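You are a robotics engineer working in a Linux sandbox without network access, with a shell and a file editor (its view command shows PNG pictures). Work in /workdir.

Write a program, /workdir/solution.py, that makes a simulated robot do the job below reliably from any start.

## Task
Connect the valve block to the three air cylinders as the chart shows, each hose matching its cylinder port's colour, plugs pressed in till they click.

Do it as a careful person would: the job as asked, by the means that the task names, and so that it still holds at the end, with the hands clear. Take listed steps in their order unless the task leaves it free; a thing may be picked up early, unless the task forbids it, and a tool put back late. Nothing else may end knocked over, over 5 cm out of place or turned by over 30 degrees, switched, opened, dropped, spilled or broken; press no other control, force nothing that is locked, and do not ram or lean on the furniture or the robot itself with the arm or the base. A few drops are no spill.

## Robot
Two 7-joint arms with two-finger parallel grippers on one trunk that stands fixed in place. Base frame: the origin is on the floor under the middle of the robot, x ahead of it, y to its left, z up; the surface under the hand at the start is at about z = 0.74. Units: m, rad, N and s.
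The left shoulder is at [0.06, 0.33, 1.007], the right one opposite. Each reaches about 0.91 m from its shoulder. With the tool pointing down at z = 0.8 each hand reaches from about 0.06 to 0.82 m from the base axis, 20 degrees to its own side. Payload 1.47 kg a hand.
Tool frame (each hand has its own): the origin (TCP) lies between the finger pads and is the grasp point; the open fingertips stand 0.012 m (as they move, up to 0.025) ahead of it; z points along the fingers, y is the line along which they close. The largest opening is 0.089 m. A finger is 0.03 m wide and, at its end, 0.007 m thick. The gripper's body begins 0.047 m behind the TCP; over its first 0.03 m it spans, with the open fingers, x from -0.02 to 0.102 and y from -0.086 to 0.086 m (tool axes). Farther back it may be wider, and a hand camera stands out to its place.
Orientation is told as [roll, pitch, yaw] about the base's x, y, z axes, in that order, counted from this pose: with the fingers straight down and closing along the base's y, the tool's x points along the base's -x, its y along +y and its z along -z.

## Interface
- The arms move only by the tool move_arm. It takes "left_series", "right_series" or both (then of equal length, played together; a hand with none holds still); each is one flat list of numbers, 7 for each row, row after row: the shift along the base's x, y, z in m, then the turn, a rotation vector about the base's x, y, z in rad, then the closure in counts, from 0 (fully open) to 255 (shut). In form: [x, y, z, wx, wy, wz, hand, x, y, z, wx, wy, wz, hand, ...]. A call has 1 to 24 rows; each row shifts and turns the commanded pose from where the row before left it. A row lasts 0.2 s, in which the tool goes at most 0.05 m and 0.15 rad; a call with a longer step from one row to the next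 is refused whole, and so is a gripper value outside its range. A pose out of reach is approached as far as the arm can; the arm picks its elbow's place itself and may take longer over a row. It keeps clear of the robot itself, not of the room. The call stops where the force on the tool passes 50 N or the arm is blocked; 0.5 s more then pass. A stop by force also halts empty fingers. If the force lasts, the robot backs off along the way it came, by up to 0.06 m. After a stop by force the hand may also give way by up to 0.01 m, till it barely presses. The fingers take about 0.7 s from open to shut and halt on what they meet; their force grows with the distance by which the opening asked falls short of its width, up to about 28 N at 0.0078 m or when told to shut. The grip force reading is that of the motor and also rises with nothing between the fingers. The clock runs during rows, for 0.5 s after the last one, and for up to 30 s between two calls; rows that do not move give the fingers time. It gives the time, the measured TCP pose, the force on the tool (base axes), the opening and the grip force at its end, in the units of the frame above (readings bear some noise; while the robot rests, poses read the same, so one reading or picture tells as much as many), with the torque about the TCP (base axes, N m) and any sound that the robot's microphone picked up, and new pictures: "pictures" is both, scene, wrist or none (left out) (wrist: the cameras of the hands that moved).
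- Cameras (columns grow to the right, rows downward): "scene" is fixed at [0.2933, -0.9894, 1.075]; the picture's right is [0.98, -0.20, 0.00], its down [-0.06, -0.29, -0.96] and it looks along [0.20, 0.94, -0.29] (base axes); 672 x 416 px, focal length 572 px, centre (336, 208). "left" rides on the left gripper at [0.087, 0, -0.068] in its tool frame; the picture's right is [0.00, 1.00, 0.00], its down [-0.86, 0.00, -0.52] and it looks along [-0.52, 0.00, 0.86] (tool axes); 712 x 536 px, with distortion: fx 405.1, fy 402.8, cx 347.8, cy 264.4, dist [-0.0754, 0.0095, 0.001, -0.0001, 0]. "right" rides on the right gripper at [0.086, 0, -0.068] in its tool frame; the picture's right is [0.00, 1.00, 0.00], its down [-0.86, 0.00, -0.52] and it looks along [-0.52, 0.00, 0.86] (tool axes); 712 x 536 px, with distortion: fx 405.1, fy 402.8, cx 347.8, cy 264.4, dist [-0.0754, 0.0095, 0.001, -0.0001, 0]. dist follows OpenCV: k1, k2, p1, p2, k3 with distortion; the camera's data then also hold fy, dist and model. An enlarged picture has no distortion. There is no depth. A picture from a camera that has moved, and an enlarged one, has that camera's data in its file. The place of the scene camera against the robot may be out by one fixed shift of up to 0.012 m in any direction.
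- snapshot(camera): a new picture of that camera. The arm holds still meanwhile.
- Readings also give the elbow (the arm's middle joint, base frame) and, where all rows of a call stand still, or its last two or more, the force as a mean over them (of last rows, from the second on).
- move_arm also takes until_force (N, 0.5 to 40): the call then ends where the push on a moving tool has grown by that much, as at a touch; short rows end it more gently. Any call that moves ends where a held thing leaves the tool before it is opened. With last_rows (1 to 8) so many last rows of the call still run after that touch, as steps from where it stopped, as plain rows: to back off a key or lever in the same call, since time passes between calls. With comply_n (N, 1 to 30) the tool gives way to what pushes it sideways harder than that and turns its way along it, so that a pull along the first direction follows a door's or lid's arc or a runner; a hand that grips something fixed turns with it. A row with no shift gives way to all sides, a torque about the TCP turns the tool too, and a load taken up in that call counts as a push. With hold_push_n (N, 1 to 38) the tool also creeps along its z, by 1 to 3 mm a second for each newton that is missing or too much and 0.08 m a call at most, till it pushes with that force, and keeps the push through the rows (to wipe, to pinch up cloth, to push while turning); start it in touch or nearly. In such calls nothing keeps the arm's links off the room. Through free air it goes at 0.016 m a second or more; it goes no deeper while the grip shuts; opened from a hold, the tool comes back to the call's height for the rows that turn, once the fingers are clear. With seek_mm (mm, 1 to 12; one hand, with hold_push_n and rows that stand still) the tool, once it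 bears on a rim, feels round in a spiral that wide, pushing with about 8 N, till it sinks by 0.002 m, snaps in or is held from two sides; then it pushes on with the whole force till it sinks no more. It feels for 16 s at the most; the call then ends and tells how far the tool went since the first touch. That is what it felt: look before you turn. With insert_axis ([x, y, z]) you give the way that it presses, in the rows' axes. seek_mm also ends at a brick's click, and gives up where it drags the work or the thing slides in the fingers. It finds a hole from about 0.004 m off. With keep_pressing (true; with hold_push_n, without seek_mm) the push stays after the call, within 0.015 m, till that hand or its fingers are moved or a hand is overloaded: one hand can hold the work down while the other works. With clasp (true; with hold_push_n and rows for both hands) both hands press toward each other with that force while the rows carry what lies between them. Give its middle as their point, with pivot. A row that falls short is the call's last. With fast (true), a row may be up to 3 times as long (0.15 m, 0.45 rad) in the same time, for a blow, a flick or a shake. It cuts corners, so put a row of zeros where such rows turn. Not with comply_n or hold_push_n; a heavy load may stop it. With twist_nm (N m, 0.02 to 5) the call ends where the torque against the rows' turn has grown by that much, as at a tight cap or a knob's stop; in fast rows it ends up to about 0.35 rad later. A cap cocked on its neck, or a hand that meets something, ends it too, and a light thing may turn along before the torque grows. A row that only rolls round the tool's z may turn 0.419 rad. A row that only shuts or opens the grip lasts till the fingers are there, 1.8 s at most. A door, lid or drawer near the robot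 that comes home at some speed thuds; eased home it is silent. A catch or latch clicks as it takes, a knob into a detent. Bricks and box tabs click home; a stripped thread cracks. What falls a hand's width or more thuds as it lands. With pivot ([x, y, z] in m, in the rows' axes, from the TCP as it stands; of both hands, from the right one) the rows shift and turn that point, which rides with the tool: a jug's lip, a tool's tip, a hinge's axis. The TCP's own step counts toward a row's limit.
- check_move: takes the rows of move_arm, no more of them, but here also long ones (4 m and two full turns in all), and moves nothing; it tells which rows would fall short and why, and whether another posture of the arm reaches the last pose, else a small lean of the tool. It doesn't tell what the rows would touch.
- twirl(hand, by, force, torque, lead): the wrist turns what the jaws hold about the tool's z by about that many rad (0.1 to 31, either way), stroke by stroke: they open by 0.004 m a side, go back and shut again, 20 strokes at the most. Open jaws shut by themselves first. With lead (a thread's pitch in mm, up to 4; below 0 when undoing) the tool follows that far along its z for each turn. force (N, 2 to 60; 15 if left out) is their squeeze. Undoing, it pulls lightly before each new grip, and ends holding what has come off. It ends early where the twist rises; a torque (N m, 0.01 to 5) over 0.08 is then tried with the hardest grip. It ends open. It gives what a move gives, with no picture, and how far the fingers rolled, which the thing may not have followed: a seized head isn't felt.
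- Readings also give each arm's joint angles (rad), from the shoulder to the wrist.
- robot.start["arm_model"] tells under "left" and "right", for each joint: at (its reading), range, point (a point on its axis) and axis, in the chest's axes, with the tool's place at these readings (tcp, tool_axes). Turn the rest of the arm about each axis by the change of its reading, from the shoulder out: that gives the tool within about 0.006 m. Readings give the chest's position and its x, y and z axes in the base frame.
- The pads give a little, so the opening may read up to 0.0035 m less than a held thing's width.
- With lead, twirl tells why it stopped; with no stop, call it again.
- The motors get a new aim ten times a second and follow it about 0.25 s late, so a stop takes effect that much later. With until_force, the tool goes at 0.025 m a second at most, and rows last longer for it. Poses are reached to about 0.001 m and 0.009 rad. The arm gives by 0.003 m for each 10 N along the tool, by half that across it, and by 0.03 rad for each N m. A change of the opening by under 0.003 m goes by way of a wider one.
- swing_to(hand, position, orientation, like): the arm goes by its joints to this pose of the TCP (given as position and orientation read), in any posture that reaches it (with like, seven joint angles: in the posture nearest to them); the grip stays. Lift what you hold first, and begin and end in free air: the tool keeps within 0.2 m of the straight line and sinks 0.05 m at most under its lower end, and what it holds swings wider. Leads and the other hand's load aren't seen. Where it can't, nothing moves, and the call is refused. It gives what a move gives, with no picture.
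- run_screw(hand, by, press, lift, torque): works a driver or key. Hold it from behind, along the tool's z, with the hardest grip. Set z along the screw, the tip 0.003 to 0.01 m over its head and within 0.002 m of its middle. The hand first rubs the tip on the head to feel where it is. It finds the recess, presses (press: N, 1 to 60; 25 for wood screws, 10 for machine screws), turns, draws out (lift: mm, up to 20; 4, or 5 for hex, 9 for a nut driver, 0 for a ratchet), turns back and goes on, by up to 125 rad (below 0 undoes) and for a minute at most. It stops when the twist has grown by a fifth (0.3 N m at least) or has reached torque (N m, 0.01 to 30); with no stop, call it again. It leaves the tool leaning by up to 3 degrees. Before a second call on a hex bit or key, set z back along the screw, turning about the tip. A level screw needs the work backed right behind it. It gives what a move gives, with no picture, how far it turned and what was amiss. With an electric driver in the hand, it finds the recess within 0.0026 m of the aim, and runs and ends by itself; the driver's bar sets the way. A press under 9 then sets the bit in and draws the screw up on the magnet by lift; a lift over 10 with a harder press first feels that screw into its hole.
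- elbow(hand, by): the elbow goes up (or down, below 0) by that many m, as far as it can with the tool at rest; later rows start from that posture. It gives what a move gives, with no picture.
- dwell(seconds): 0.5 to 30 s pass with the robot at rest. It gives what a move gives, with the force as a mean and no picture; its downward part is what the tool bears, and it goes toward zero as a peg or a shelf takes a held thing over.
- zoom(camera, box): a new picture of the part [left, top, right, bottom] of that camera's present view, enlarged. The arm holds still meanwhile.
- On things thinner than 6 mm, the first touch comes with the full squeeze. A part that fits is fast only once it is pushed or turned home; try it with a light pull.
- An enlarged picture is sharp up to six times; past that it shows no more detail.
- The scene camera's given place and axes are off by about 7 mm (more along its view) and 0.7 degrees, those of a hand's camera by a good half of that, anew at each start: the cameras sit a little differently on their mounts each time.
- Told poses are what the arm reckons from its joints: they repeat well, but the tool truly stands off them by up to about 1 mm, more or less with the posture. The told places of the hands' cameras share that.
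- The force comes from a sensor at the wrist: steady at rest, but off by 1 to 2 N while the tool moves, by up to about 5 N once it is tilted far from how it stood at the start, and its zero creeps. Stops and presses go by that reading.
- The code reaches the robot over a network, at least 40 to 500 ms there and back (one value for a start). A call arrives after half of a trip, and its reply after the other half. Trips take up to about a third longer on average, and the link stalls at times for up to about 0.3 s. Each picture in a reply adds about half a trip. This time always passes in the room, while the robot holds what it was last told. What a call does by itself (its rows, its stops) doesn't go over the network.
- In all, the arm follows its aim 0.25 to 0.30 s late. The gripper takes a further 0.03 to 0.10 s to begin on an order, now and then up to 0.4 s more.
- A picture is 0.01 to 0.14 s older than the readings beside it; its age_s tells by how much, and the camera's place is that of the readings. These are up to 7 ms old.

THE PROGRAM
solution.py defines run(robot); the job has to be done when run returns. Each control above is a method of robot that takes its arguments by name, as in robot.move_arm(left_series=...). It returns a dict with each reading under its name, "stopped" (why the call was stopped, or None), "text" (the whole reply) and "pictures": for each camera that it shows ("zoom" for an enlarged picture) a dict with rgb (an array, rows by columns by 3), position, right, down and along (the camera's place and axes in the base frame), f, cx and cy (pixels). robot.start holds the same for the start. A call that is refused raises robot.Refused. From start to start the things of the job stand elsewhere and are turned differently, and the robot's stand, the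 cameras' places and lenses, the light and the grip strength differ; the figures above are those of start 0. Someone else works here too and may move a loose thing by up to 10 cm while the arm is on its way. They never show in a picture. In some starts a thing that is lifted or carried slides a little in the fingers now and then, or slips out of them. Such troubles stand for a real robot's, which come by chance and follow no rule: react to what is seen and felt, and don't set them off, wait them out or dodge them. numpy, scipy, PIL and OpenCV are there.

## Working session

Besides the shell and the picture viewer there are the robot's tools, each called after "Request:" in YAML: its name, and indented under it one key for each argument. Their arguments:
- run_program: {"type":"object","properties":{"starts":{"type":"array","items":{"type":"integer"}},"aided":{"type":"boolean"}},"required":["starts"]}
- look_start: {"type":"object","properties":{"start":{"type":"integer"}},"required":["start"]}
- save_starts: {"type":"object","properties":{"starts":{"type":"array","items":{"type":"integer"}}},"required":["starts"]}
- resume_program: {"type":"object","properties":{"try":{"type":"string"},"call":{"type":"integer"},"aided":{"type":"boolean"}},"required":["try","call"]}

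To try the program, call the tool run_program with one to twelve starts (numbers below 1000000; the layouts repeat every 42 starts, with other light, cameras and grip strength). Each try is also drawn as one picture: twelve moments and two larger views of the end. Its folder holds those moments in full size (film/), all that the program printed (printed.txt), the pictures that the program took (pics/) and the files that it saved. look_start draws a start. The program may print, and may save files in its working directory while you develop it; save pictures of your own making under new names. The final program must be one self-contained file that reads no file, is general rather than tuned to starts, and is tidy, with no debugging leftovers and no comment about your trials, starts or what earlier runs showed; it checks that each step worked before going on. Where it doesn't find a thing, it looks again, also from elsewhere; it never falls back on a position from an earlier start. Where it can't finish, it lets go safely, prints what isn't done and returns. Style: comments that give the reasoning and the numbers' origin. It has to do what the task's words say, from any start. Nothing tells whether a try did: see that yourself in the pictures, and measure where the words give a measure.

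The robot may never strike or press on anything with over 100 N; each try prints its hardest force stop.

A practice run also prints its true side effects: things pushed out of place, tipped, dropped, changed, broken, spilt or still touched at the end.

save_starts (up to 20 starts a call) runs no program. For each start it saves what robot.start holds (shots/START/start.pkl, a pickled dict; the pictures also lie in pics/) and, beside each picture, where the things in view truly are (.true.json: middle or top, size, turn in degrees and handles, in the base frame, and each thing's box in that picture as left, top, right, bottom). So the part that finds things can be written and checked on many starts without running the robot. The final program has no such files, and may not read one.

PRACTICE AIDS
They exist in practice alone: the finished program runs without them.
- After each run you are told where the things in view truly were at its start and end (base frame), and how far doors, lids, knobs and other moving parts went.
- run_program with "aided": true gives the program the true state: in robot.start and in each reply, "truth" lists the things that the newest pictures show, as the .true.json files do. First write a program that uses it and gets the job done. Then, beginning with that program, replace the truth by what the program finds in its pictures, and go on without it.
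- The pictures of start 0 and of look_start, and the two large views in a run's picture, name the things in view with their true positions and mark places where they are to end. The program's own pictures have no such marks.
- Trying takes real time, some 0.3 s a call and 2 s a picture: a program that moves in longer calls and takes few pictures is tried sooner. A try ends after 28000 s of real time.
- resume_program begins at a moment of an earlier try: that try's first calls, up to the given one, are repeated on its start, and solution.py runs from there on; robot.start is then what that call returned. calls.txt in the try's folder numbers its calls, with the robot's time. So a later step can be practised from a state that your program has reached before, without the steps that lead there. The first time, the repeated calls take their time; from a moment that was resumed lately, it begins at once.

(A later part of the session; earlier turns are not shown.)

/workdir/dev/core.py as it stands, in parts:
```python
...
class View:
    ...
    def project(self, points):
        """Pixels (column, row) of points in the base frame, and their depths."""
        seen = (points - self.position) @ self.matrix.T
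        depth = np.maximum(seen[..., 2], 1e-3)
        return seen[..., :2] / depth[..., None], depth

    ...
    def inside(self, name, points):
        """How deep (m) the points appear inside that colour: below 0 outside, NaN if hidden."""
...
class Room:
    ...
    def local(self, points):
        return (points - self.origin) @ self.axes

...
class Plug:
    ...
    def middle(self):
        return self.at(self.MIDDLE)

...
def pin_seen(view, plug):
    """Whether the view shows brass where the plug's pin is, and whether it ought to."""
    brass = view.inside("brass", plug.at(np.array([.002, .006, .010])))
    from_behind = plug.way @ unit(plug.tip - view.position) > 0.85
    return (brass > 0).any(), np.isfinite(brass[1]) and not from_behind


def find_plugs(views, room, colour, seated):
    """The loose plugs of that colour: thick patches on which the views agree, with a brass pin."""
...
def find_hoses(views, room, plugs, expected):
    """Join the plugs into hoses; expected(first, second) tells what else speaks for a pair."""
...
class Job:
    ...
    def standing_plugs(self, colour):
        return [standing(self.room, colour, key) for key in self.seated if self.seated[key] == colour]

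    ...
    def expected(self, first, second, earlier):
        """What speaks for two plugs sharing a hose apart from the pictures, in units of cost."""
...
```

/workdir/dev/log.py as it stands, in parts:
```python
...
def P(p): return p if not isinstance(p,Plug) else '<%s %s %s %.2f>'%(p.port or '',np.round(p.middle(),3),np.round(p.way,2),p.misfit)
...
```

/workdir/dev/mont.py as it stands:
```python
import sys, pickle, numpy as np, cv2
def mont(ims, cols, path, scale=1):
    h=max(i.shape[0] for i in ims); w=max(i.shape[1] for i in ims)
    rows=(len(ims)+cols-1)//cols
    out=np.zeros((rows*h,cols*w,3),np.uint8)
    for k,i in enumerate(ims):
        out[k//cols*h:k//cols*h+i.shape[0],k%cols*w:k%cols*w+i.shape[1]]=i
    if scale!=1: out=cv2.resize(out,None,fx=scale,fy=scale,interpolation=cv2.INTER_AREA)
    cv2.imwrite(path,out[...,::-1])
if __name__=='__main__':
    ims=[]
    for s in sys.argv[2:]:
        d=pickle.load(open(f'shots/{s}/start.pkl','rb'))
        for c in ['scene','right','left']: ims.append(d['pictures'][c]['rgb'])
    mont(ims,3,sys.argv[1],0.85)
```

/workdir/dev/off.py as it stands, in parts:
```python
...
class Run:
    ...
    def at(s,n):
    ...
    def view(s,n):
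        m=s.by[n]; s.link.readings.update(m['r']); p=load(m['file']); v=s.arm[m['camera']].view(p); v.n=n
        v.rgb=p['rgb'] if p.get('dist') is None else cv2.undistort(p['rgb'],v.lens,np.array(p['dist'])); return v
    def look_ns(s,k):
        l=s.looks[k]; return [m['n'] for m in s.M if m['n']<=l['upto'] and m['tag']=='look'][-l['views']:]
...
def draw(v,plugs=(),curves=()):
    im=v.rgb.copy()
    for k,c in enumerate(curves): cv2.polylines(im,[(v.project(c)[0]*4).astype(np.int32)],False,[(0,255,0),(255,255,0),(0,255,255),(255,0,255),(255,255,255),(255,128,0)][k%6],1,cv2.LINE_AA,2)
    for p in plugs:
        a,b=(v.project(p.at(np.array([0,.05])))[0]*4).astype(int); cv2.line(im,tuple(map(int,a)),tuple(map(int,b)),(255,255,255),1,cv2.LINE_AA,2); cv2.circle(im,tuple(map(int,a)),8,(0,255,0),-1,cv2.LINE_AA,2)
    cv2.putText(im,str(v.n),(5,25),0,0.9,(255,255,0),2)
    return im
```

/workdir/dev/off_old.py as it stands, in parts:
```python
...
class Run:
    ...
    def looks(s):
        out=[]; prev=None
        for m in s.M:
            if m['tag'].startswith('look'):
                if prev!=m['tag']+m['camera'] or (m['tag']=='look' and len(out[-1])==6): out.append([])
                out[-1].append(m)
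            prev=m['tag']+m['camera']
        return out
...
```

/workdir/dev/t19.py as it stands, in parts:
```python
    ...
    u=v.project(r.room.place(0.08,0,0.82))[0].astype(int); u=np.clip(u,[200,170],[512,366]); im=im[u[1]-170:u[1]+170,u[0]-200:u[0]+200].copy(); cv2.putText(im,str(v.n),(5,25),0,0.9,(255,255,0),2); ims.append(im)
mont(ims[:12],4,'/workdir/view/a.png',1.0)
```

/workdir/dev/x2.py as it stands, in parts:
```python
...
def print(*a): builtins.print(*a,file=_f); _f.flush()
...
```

```bash
cd /workdir/dev; cat > t29.py <<'E'
"t29.py run:call ...: redo looks (first 6 views) and draw"
from off import *
ims=[]
for a in sys.argv[1:]:
    run,n=a.split(':'); R=Run(run); n=int(n); k=[l['upto'] for l in R.looks].index(n); ns=R.look_ns(k)[:6]; job=R.at(n); col=R.looks[k]['look']; V=[R.view(x) for x in ns]
    seated=job.standing_plugs(col); P=find_plugs(V,job.room,col,seated); H=find_hoses(V,job.room,seated+P[:7-len(seated)],lambda a,b:job.expected(a,b,[]))
    print(a)
    for h in H: print('  ',[(p.port or np.round(job.room.local(p.middle()),3),np.round(p.way,1),round(p.misfit,2),np.sum([pin_seen(v,p) for v in V],0)) for p in h.plugs],round(h.margin),len(h.course))
    odd=[h for h in H if len(h.plugs)<2] or H; c=np.concatenate([h.course for h in odd]).mean(0)
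    V.sort(key=lambda v:-np.isfinite(v.inside(col,np.concatenate([h.course for h in odd]))).sum())
    for v in V[:4]:
        im=draw(v,[p for h in H for p in h.plugs],[h.course for h in H])
        u=v.project(c)[0].astype(int); u=np.clip(u,[150,130],[562,406]); im=cv2.resize(im[u[1]-130:u[1]+130,u[0]-150:u[0]+150],None,fx=1.5,fy=1.5); cv2.putText(im,a[4:],(5,25),0,0.7,(255,255,0),2); ims.append(im)
mont(ims,4,'/workdir/view/a.png',1.0)
E
python3 t29.py 022_start7:280 022_start11:60 022_start7:79 022_start5:202 022_start22:382 | sed -e 's/array//g' -e 's/np.float64//g' -e 's/  */ /g'
```

```text
022_start7:280
 [(('valve', 2), ([-0., -0., -1.]), 0.0, ([0, 0]))] 834 9
 [(([-0.035, 0.214, 0.747]), ([-1. , -0.3, -0. ]), (0.63), ([6, 5])), (([-0.048, 0.259, 0.747]), ([-1. , -0.3, -0. ]), (0.65), ([6, 6]))] 29 68
 [(([0.081, 0.451, 0.747]), ([-1. , -0.1, -0. ]), (0.64), ([5, 5])), (([0.087, 0.404, 0.747]), ([-1. , -0.1, -0. ]), (0.68), ([5, 5]))] 31 68
 [(([-0.079, 0.133, 0.752]), ([-0.9, -0.1, -0.3]), (0.78), ([5, 5]))] 834 59
022_start11:60
 [(([ 0.054, -0.28 , 0.747]), ([-1. , 0.3, -0. ]), (0.59), ([6, 6])), (([ 0.039, -0.325, 0.747]), ([-0.9, 0.3, -0. ]), (0.62), ([6, 6]))] 30 68
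 [(([ 0.095, -0.393, 0.747]), ([-1., 0., -0.]), (0.64), ([6, 6])), (([ 0.093, -0.44 , 0.747]), ([-1., 0., -0.]), (0.65), ([6, 6]))] 30 68
 [(([-0.095, -0.116, 0.747]), ([-1. , -0.2, -0. ]), (0.68), ([5, 5]))] 5571 6
 [(([-0.077, -0.156, 0.747]), ([-1. , -0.2, -0. ]), (0.69), ([5, 6]))] 1294 67
022_start7:79
 [(([-0.035, 0.214, 0.747]), ([-1. , -0.3, -0. ]), (0.67), ([6, 6])), (([-0.048, 0.259, 0.747]), ([-1. , -0.3, -0. ]), (0.68), ([6, 6]))] 30 68
 [(([0.087, 0.404, 0.747]), ([-1. , -0.1, 0. ]), (0.69), ([5, 5])), (([0.082, 0.451, 0.747]), ([-1. , -0.1, -0. ]), (0.7), ([5, 5]))] 30 68
 [(([-0.09 , 0.079, 0.747]), ([-1., -0., -0.]), (0.71), ([6, 6]))] 314 6
 [(([-0.077, 0.131, 0.749]), ([-1. , -0.2, -0.2]), (0.78), ([4, 5]))] 314 38
022_start5:202
 [(('valve', 2), ([-0., -0., -1.]), 0.0, ([0, 0])), (([-0.053, 0.246, 0.749]), ([-0.6, 0.8, -0.2]), (0.75), ([4, 4]))] 24 68
 [(([0.043, 0.39 , 0.747]), ([-1. , 0.2, -0. ]), (0.55), ([6, 6])), (([0.042, 0.436, 0.747]), ([-1. , 0.1, -0. ]), (0.64), ([4, 4]))] 13 68
 [(([0.101, 0.317, 0.747]), ([-1., 0., -0.]), (0.57), ([6, 6])), (([0.103, 0.364, 0.747]), ([-1., -0., -0.]), (0.72), ([6, 6]))] 30 68
 [(([0.039, 0.422, 0.759]), ([-0.6, 0.6, -0.5]), (1.56), ([3, 4]))] 13 67
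022_start22:382
 [(('valve', 1), ([-0., -0., -1.]), 0.0, ([0, 0])), (('red', 0), ([-0., -0., -1.]), 0.0, ([0, 0]))] 1 68
 [(('valve', 5), ([-0., -0., -1.]), 0.0, ([0, 0]))] 1000 6
 [(([-0.047, -0.452, 0.747]), ([-1. , -0.2, -0. ]), (1.0), ([3, 5]))] 2724 67
 [(([0.173, 0.105, 0.795]), ([ 0.1, 0.7, -0.7]), (1.12), ([0, 0]))] 1 67
```

View /workdir/view/a.png

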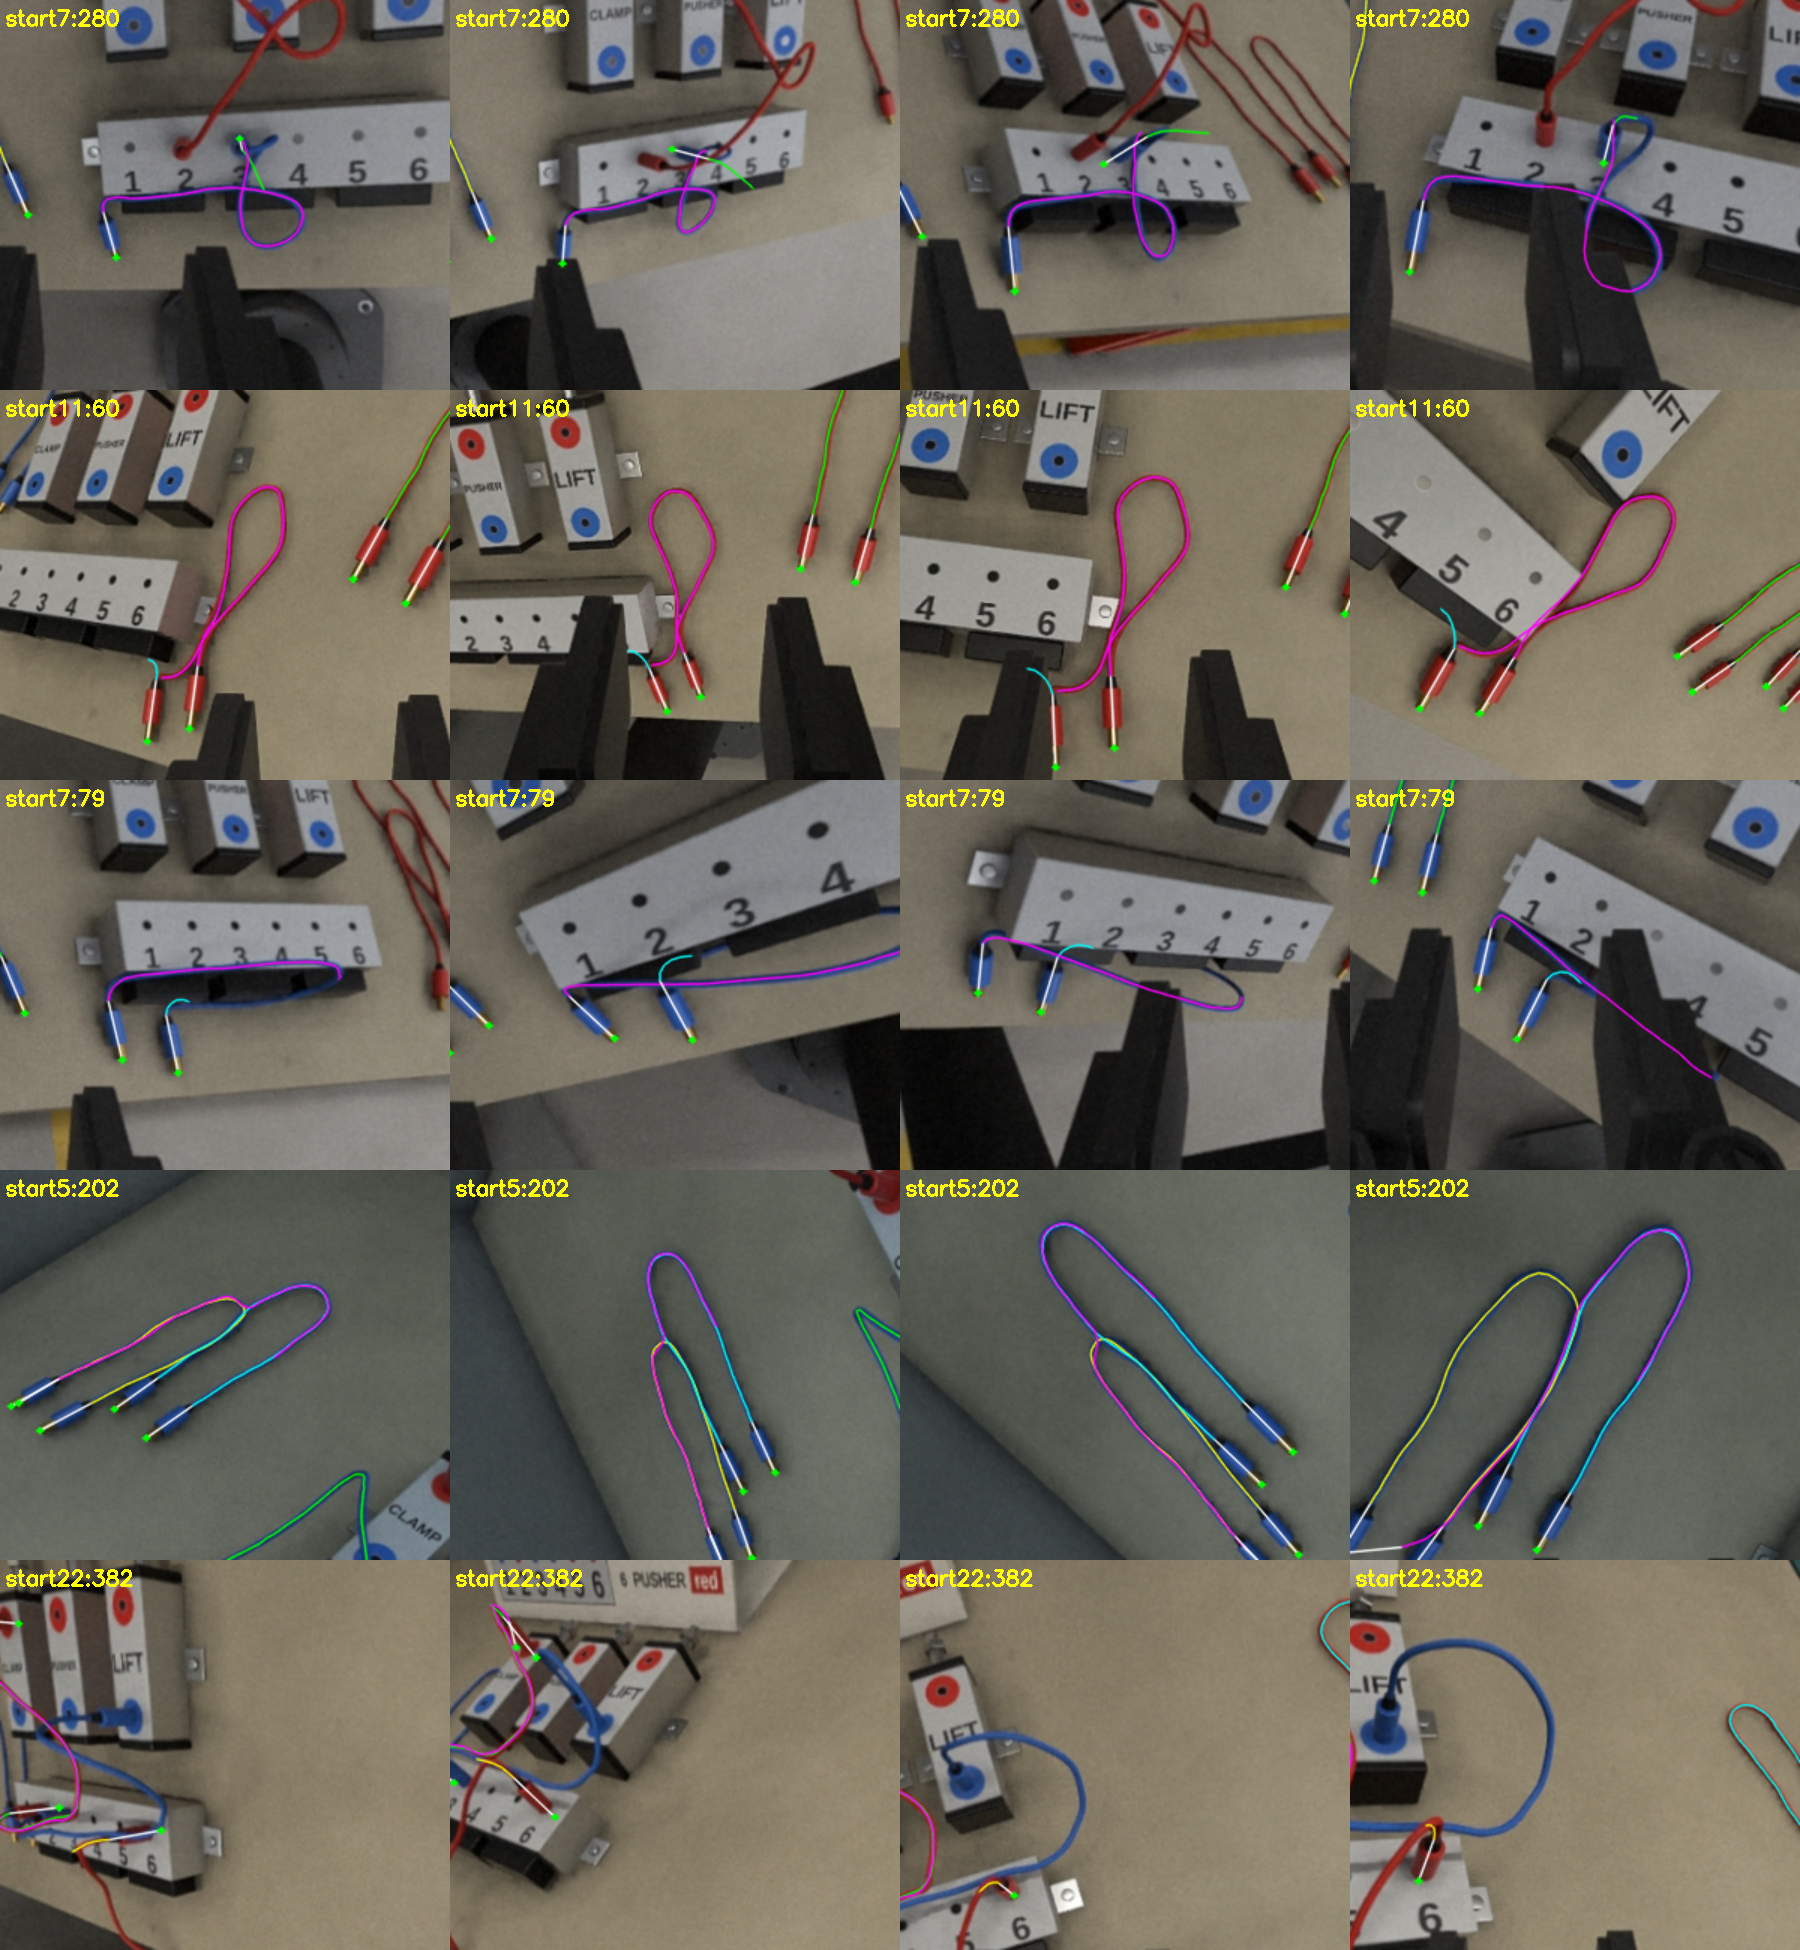

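```bash
cd /workdir/dev; wc -l p/*.py; cat p/a_head.py p/b_view.py p/c_room.py
```

```text
   72 p/a_head.py
  125 p/b_view.py
  140 p/c_room.py
  300 p/d_arm.py
  189 p/e_survey.py
  302 p/f_plugs.py
  159 p/g_plan.py
  580 p/h_job.py
 1867 total
"""Connect the valve block to the three air cylinders as the chart shows."""
import collections
import itertools
import re

import cv2
import numpy as np
from scipy import ndimage
from scipy.optimize import least_squares
from scipy.spatial.transform import Rotation

X, Y, Z = np.eye(3)
DOWN = np.diag([-1.0, 1.0, -1.0])   # the tool's axes at orientation [0, 0, 0]
COLOURS = ("red", "blue")
NO_SPHERES = np.zeros((0, 4))       # spheres are rows of middle and radius

# Sizes in m, measured by triangulation in the hand cameras' pictures.
TABLE = 0.74                        # from the task
PORT_Z = TABLE + 0.040              # the tops of the valve block and of the cylinders
HOLE_R, RING_R = 0.004, 0.01375     # a port's hole, the coloured ring round a cylinder's port
PIN_R, PIN_L = 0.0035, 0.014        # a plug, from its tip backward: brass pin,
BARREL_R, BARREL_L = 0.007, 0.028   # coloured barrel
SLEEVE_L = 0.008                    # and black sleeve
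HOSE_R, HOSE_L = 0.00225, 0.40       # the hose between two sleeves

# The ports in the fixture's frame: origin in the middle of the valve block's row of holes,
# x toward the cylinders, y to the left. Valve ports and cylinders are counted from the left.
PORTS = {("valve", k): (0.0, 0.105 - 0.042 * k) for k in range(6)}
PORTS.update({(colour, k): (x, 0.095 - 0.095 * k)
              for colour, x in (("blue", 0.092), ("red", 0.172)) for k in range(3)})


class Trouble(Exception):
    """A step did not work; the caller looks again and tries anew."""


class Refusal(Trouble):
    """A move was not made because there is no way for it."""


def unit(v):
    v = np.asarray(v, float)
    return v / np.maximum(np.linalg.norm(v, axis=-1, keepdims=True), 1e-12)


def norm(v):
    return np.linalg.norm(v, axis=-1)


def turn(vector):
    """The rotation matrix of a rotation vector."""
    return cv2.Rodrigues(np.asarray(vector, float))[0]


def about(axis, degrees):
    return turn(np.asarray(axis, float) * np.radians(degrees))


def turn_between(first, second):
    """The rotation vector that turns the first set of axes into the second."""
    return Rotation.from_matrix(second @ first.T).as_rotvec()


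def leaning(azimuth, lean):
    """Tool axes: fingers leaning from straight down toward the azimuth, camera on that side."""
    return about(Z, azimuth) @ about(Y, -lean) @ about(Z, 180) @ DOWN


def corrected(pose, screws, zeros):
    """Where a pose on an arm's last link truly is if the joints' zeros are off by that much."""
    spin, shift = (zeros @ screws).reshape(2, 3)
    return pose[0] + np.cross(spin, pose[0]) + shift, turn(spin) @ pose[1]


# ---------------------------------------------------------------- pictures

class View:
    """A hand camera's picture, freed of distortion, with maps of its colours."""

    def __init__(self, picture, camera, tool_axes, screws, hands):
        self.camera, self.tool_axes, self.screws, self.hands = camera, tool_axes, screws, hands
        self.fields, self.screen = {}, None
        self.told = (np.array(picture["position"], float),
                     np.array([picture["right"], picture["down"], picture["along"]], float).T)
        self.lens = np.array([[picture["f"], 0, picture["cx"]],
                              [0, picture.get("fy", picture["f"]), picture["cy"]], [0, 0, 1.0]])
        self.f = picture["f"]
        rgb = np.ascontiguousarray(picture["rgb"])
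        if picture.get("dist") is not None:
            rgb = cv2.undistort(rgb, self.lens, np.array(picture["dist"], float))
        self.aim()
        self.paint(cv2.GaussianBlur(rgb.astype(np.float32), (0, 0), 0.6))

    def aim(self):
        """Correct the camera's told place by what is known of its errors."""
        shift, spin, zeros, rise = np.split(self.camera.error, [3, 6, 13])
        mounted = (self.told[0] + self.tool_axes @ shift + rise * Z,
                   turn(self.tool_axes @ spin) @ self.told[1])
        self.position, self.axes = corrected(mounted, self.screws, zeros)
        self.matrix = self.lens @ self.axes.T

    def paint(self, rgb):
        """Maps that are about 1 on a colour, 0.5 on its edge and 0 on the table.

        They use the logarithms of red and blue over green, less those of the table, which
        cancels brightness and colour cast. Red lies near (1.2, 0), blue near (-0.7, 0.75),
        brass near (0.15, -0.9) and white near (-0.1, 0.2)."""
        logs = np.log(rgb + 6)
        red, blue = logs[..., 0] - logs[..., 1], logs[..., 2] - logs[..., 1]
        if self.camera.cast is None:        # a camera's first picture shows mostly table
            self.camera.cast = np.median(red[:300]), np.median(blue[:300])
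        red, blue = red - self.camera.cast[0], blue - self.camera.cast[1]
        self.light = rgb.max(2)
        maps = {"red": np.minimum(red / 0.8, 1.5 + blue / 0.7),
                "blue": np.minimum((blue - red) / 1.16, blue / 0.6),
                "brass": np.minimum(-blue / 0.66, 1.7 - red / 0.4)}
        maps["dark"] = 1.6 - 2.2 * self.light / (0.7 * np.median(self.light))
        self.maps = {name: np.clip(m, 0, 1).astype(np.float32) for name, m in maps.items()}

    def project(self, points):
        """Pixels (column, row) of points in the base frame, and their depths."""
        seen = (points - self.position) @ self.matrix.T
        depth = np.maximum(seen[..., 2], 1e-3)
        return seen[..., :2] / depth[..., None], depth

    def rays(self, pixels):
        pixels = np.asarray(pixels, float)
        ones = np.ones(pixels.shape[:-1] + (1,))
        return unit(np.concatenate([pixels, ones], -1) @ np.linalg.inv(self.matrix).T)

    def at_height(self, pixels, z):
        rays = self.rays(pixels)
        return self.position + rays * ((z - self.position[2]) / rays[..., 2])[..., None]

    def sample(self, image, points, outside=0.0):
        pixels = self.project(points)[0]
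        return ndimage.map_coordinates(image, [pixels[..., 1], pixels[..., 0]], order=1,
                                       cval=outside)

    def shade(self, room):
        """Note, for every second pixel, the depth at which a fixed thing or a hand is met."""
        rows, columns = self.light.shape
        rays = self.rays(np.indices((columns // 2 + 1, rows // 2 + 1)).T * 2)
        self.screen = room.reach(self.position, rays, self.hands) * (rays @ self.axes[:, 2])
        return self

    def inside(self, name, points):
        """How deep (m) the points appear inside that colour: below 0 outside, NaN if hidden."""
        if name not in self.fields:         # at twice the resolution, for fractions of a pixel
            mask = (cv2.resize(self.maps[name], None, fx=2, fy=2) > 0.5).astype(np.uint8)
            inner, outer = (cv2.distanceTransform(m, cv2.DIST_L2, 5) for m in (mask, 1 - mask))
            self.fields[name] = np.where(mask, inner - 0.5, 0.5 - np.minimum(outer, 1e4)) / 2
        pixels, depth = self.project(points)
        framed = np.clip(pixels, 4, np.array(self.light.shape[::-1]) - 5)
        column, row = np.moveaxis((2 * framed + 1).astype(int), -1, 0)
        seen = (framed == pixels).all(-1) & (depth < self.screen[row // 4, column // 4] + 0.004)
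        return np.where(seen, self.fields[name][row, column] * depth / self.f, np.nan)

    def flat(self, image, corner, column_step, row_step, size):
        """The image as it lies on a plane, given by a corner and the steps of one pixel."""
        warp = self.matrix @ np.array([column_step, row_step, corner - self.position]).T
        return cv2.warpPerspective(image, warp, size, flags=cv2.INTER_LINEAR | cv2.WARP_INVERSE_MAP)


class Camera:
    """What is learnt about one hand's camera during the job."""

    PLACE = np.array([0.087, 0, -0.068])    # in the tool frame, from the task
    SLANT = 31.0                            # degrees between its view and the tool's z
    LIFT = 11.0                             # aim this far above the middle, clear of the fingers

    def __init__(self):
        # Its mount's shift and turn in the tool's axes, the zeros of the arm's seven joints, and
        # an error in height that the camera's told place has and the tool's has not.
        self.error, self.cast = np.zeros(14), None

    @classmethod
    def pose(cls, eye, target, azimuth):
        """The tool's pose that shows the target from the eye, picture's top toward the azimuth."""
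        along = unit(target - eye)
        tilt = turn(unit(np.cross(-Z, along)) * np.arccos(-along[2]))
        axes = tilt @ leaning(azimuth, cls.SLANT - cls.LIFT)
        return eye - axes @ cls.PLACE, axes

    @classmethod
    def slopes(cls, pose, points):
        """How far to the right and down the points lie per m of depth, and their depths."""
        x, y, z = (((points - pose[0]) @ pose[1] - cls.PLACE) @ about(Y, -cls.SLANT)).T
        z = np.maximum(z, 0.02)
        return y / z, -x / z, z

    @classmethod
    def shows(cls, pose, points):
        """Whether the points lie in the picture and outside the wedge that the fingers fill."""
        right, down, _ = cls.slopes(pose, points)
        return (np.abs(right) < 0.78) & (np.abs(down) < 0.58) & (
            (down < 0.05) | (np.abs(right) > 0.23 + 0.8 * down))


# ---------------------------------------------------------------- what the hands may not hit

def hand_boxes(width):
    """The hand as boxes (low corner, high corner) in the tool frame, at a small opening.

    The fingers come first. Their sizes are the task's; the rest was measured in pictures of
    one hand taken by the other."""
    w = width / 2
    finger = [(-.015, .015, w, w + .007, -.017, .025),          # pad
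              (-.008, .008, w, w + .0135, -.020, .016),         # its backing
              (-.015, .015, w, w + .020, -.050, -.016),         # links
              (-.007, .007, w, w + .051, -.075, -.035)]         # knuckle
    boxes = [b for f in finger for b in (f, f[:2] + (-f[3], -f[2]) + f[4:])]
    boxes += [(-.030, .030, -.052, .052, -.100, -.047),         # body
              (-.037, .037, -.052, .052, -.190, -.100),
              (-.056, -.030, -.016, .016, -.122, -.082),        # block on its back
              (.072, .107, -.013, .013, -.101, -.066),          # camera
              (.035, .080, -.006, .006, -.130, -.087)]          # and its stalk
    return np.array(boxes).reshape(-1, 3, 2).transpose(0, 2, 1)


def hand_points(width):
    """Points along the edges of the hand's boxes."""
    points = []
    for low, high in hand_boxes(width):
        counts = np.ceil((high - low) / 0.012).astype(int)
        index = np.indices(counts + 1).reshape(3, -1).T
        on_edge = ((index == 0) | (index == counts)).sum(1) >= 2
        points.append(low + index[on_edge] / counts * (high - low))
    return np.concatenate(points)


def hand_gaps(pose, width, points):
    """Distances from points (rows) to the hand's boxes (columns), below 0 inside."""
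    local = ((np.reshape(points, (-1, 3)) - pose[0]) @ pose[1])[:, None]
    boxes = hand_boxes(width)
    out = np.maximum(boxes[:, 0] - local, local - boxes[:, 1])
    return norm(np.maximum(out, 0)) + np.minimum(out.max(2), 0)


HAND_RADII = np.array([.03, .06, .055, .025])


def hand_spheres(position, axes):
    """The fingers, the body (twice) and the camera as spheres (HAND_RADII), for many poses."""
    middles = np.array([(0, 0, 0), (0, 0, -.07), (0, 0, -.13), (.087, 0, -.085)])
    return position[:, None] + middles @ axes.transpose(0, 2, 1)


def box_planes(low, high, origin, axes):
    """The outward normals and the offsets of a box's six faces."""
    normals = np.concatenate([axes.T, -axes.T])
    return normals, normals @ origin + np.concatenate([high, -np.array(low)])


class Room:
    """The fixed things, each as a solid bounded by six planes."""

    def __init__(self):
        self.hoses = np.zeros((0, 3))       # points on the hoses that stand up from the table
        self.posts = np.zeros((0, 3))       # the tops of the plugs that stand in ports
        self.clear()

    def clear(self):
        self.normals, self.offsets = np.zeros((0, 6, 3)), np.zeros((0, 6))
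        self.origin, self.axes, self.ports = np.zeros(3), np.eye(3), {}
        self.add_box((0.2, -2, 0), (2, 2, TABLE))

    def add(self, normals, offsets):
        self.normals = np.concatenate([self.normals, [normals]])
        self.offsets = np.concatenate([self.offsets, [offsets]])

    def add_box(self, low, high):
        self.add(*box_planes(low, high, self.origin, self.axes))

    def add_fixture(self, x, y, yaw):
        """Valve block, cylinders and what stands round the table, measured from the valve row."""
        self.origin, self.axes = np.array([x, y, 0.0]), turn(yaw * Z)
        self.ports = {key: self.place(x, y, PORT_Z) for key, (x, y) in PORTS.items()}
        self.add_box((-.033, -.126, 0), (.024, .126, PORT_Z))
        self.add_box((-.058, -.112, 0), (0, .112, PORT_Z - .004))        # solenoids
        self.add_box((-.018, -.151, 0), (.010, .151, TABLE + .005))      # screw tabs
        for y in (-.095, 0, .095):
            self.add_box((.062, y - .024, 0), (.197, y + .024, PORT_Z + .001))
            self.add_box((.190, y - .010, 0), (.240, y + .010, PORT_Z - .010))   # piston rod
        self.add_box((.112, -.143, 0), (.146, .143, TABLE + .005))
        self.add_box((-2, .600, 0), (2, 2, 3))                           # walls
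        self.add_box((.555, -2, 0), (2, 2, 3))
        self.add_box((-.135, -2, 0), (2, -.720, 1.0))                    # things on the next table

    def add_chart(self, corner, axes, width, height):
        """The leaning board with all that is behind it; axes: along, up and out of its face."""
        along, up, out = axes.T
        back, top = -unit(out * [1, 1, 0]), corner + height * up
        normals = np.array([out, along, -along, Z, back, -back])
        points = [corner, corner + width * along, corner, top, top + 0.05 * back, corner]
        self.add(normals, np.sum(normals * points, 1) + 0.005)

    def place(self, x, y, z):
        return self.origin + self.axes @ (x, y, z)

    def local(self, points):
        return (points - self.origin) @ self.axes

    def gaps(self, points):
        """Each point's distance from the nearest solid (a little short of it near edges)."""
        planes = np.reshape(points, (-1, 3)) @ self.normals.reshape(-1, 3).T - self.offsets.ravel()
        return planes.reshape(len(planes), -1, 6).max(2).min(1)

    def reach(self, eye, rays, hands=()):
        """How far each ray runs from the eye before it meets one of the hands, which are given
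        as (pose, opening), or a solid other than the table."""
        solids = list(zip(self.normals[1:], self.offsets[1:]))
        for pose, width in hands:
            solids += [box_planes(low - 0.001, high + 0.001, *pose) for low, high in hand_boxes(width)]
        flat = rays.reshape(-1, 3).T.astype(np.float32)
        reach = np.full(flat.shape[1], 9, np.float32)
        for normals, offsets in solids:
            slope = normals.astype(np.float32) @ flat + np.float32(1e-9)
            meets = (offsets - normals @ eye).astype(np.float32)[:, None] / slope
            enter = np.where(slope < 0, meets, -9).max(0)
            leave = np.where(slope > 0, meets, 9).min(0)
            reach = np.where((0 < enter) & (enter < leave), np.minimum(reach, enter), reach)
        return reach.reshape(rays.shape[:-1])

    def brushing(self, position, axes, middles, wary):
        """For each of many poses, a cost per metre of way for brushing through standing hoses.

        These sway and are not always seen, so a wary hand shuns all the space they may fill."""
        spheres = np.concatenate([hand_spheres(position, axes), middles[:, -3:]], 1)
        radii = np.append(HAND_RADII, [.06, .05, .05])
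        near = radii + 0.01 - norm(spheres[:, :, None] - self.hoses).min(2, initial=9)
        cost = 200 * np.maximum(near, 0).max(1)
        if wary and len(self.posts):
            out = np.abs(self.local(spheres) - (.08, 0, .86)) - (.11, .19, .125)
            gaps = norm(np.maximum(out, 0)) + np.minimum(out.max(2), 0)
            cost += 50 * np.maximum(radii - gaps, 0).max(1)
        return cost
```

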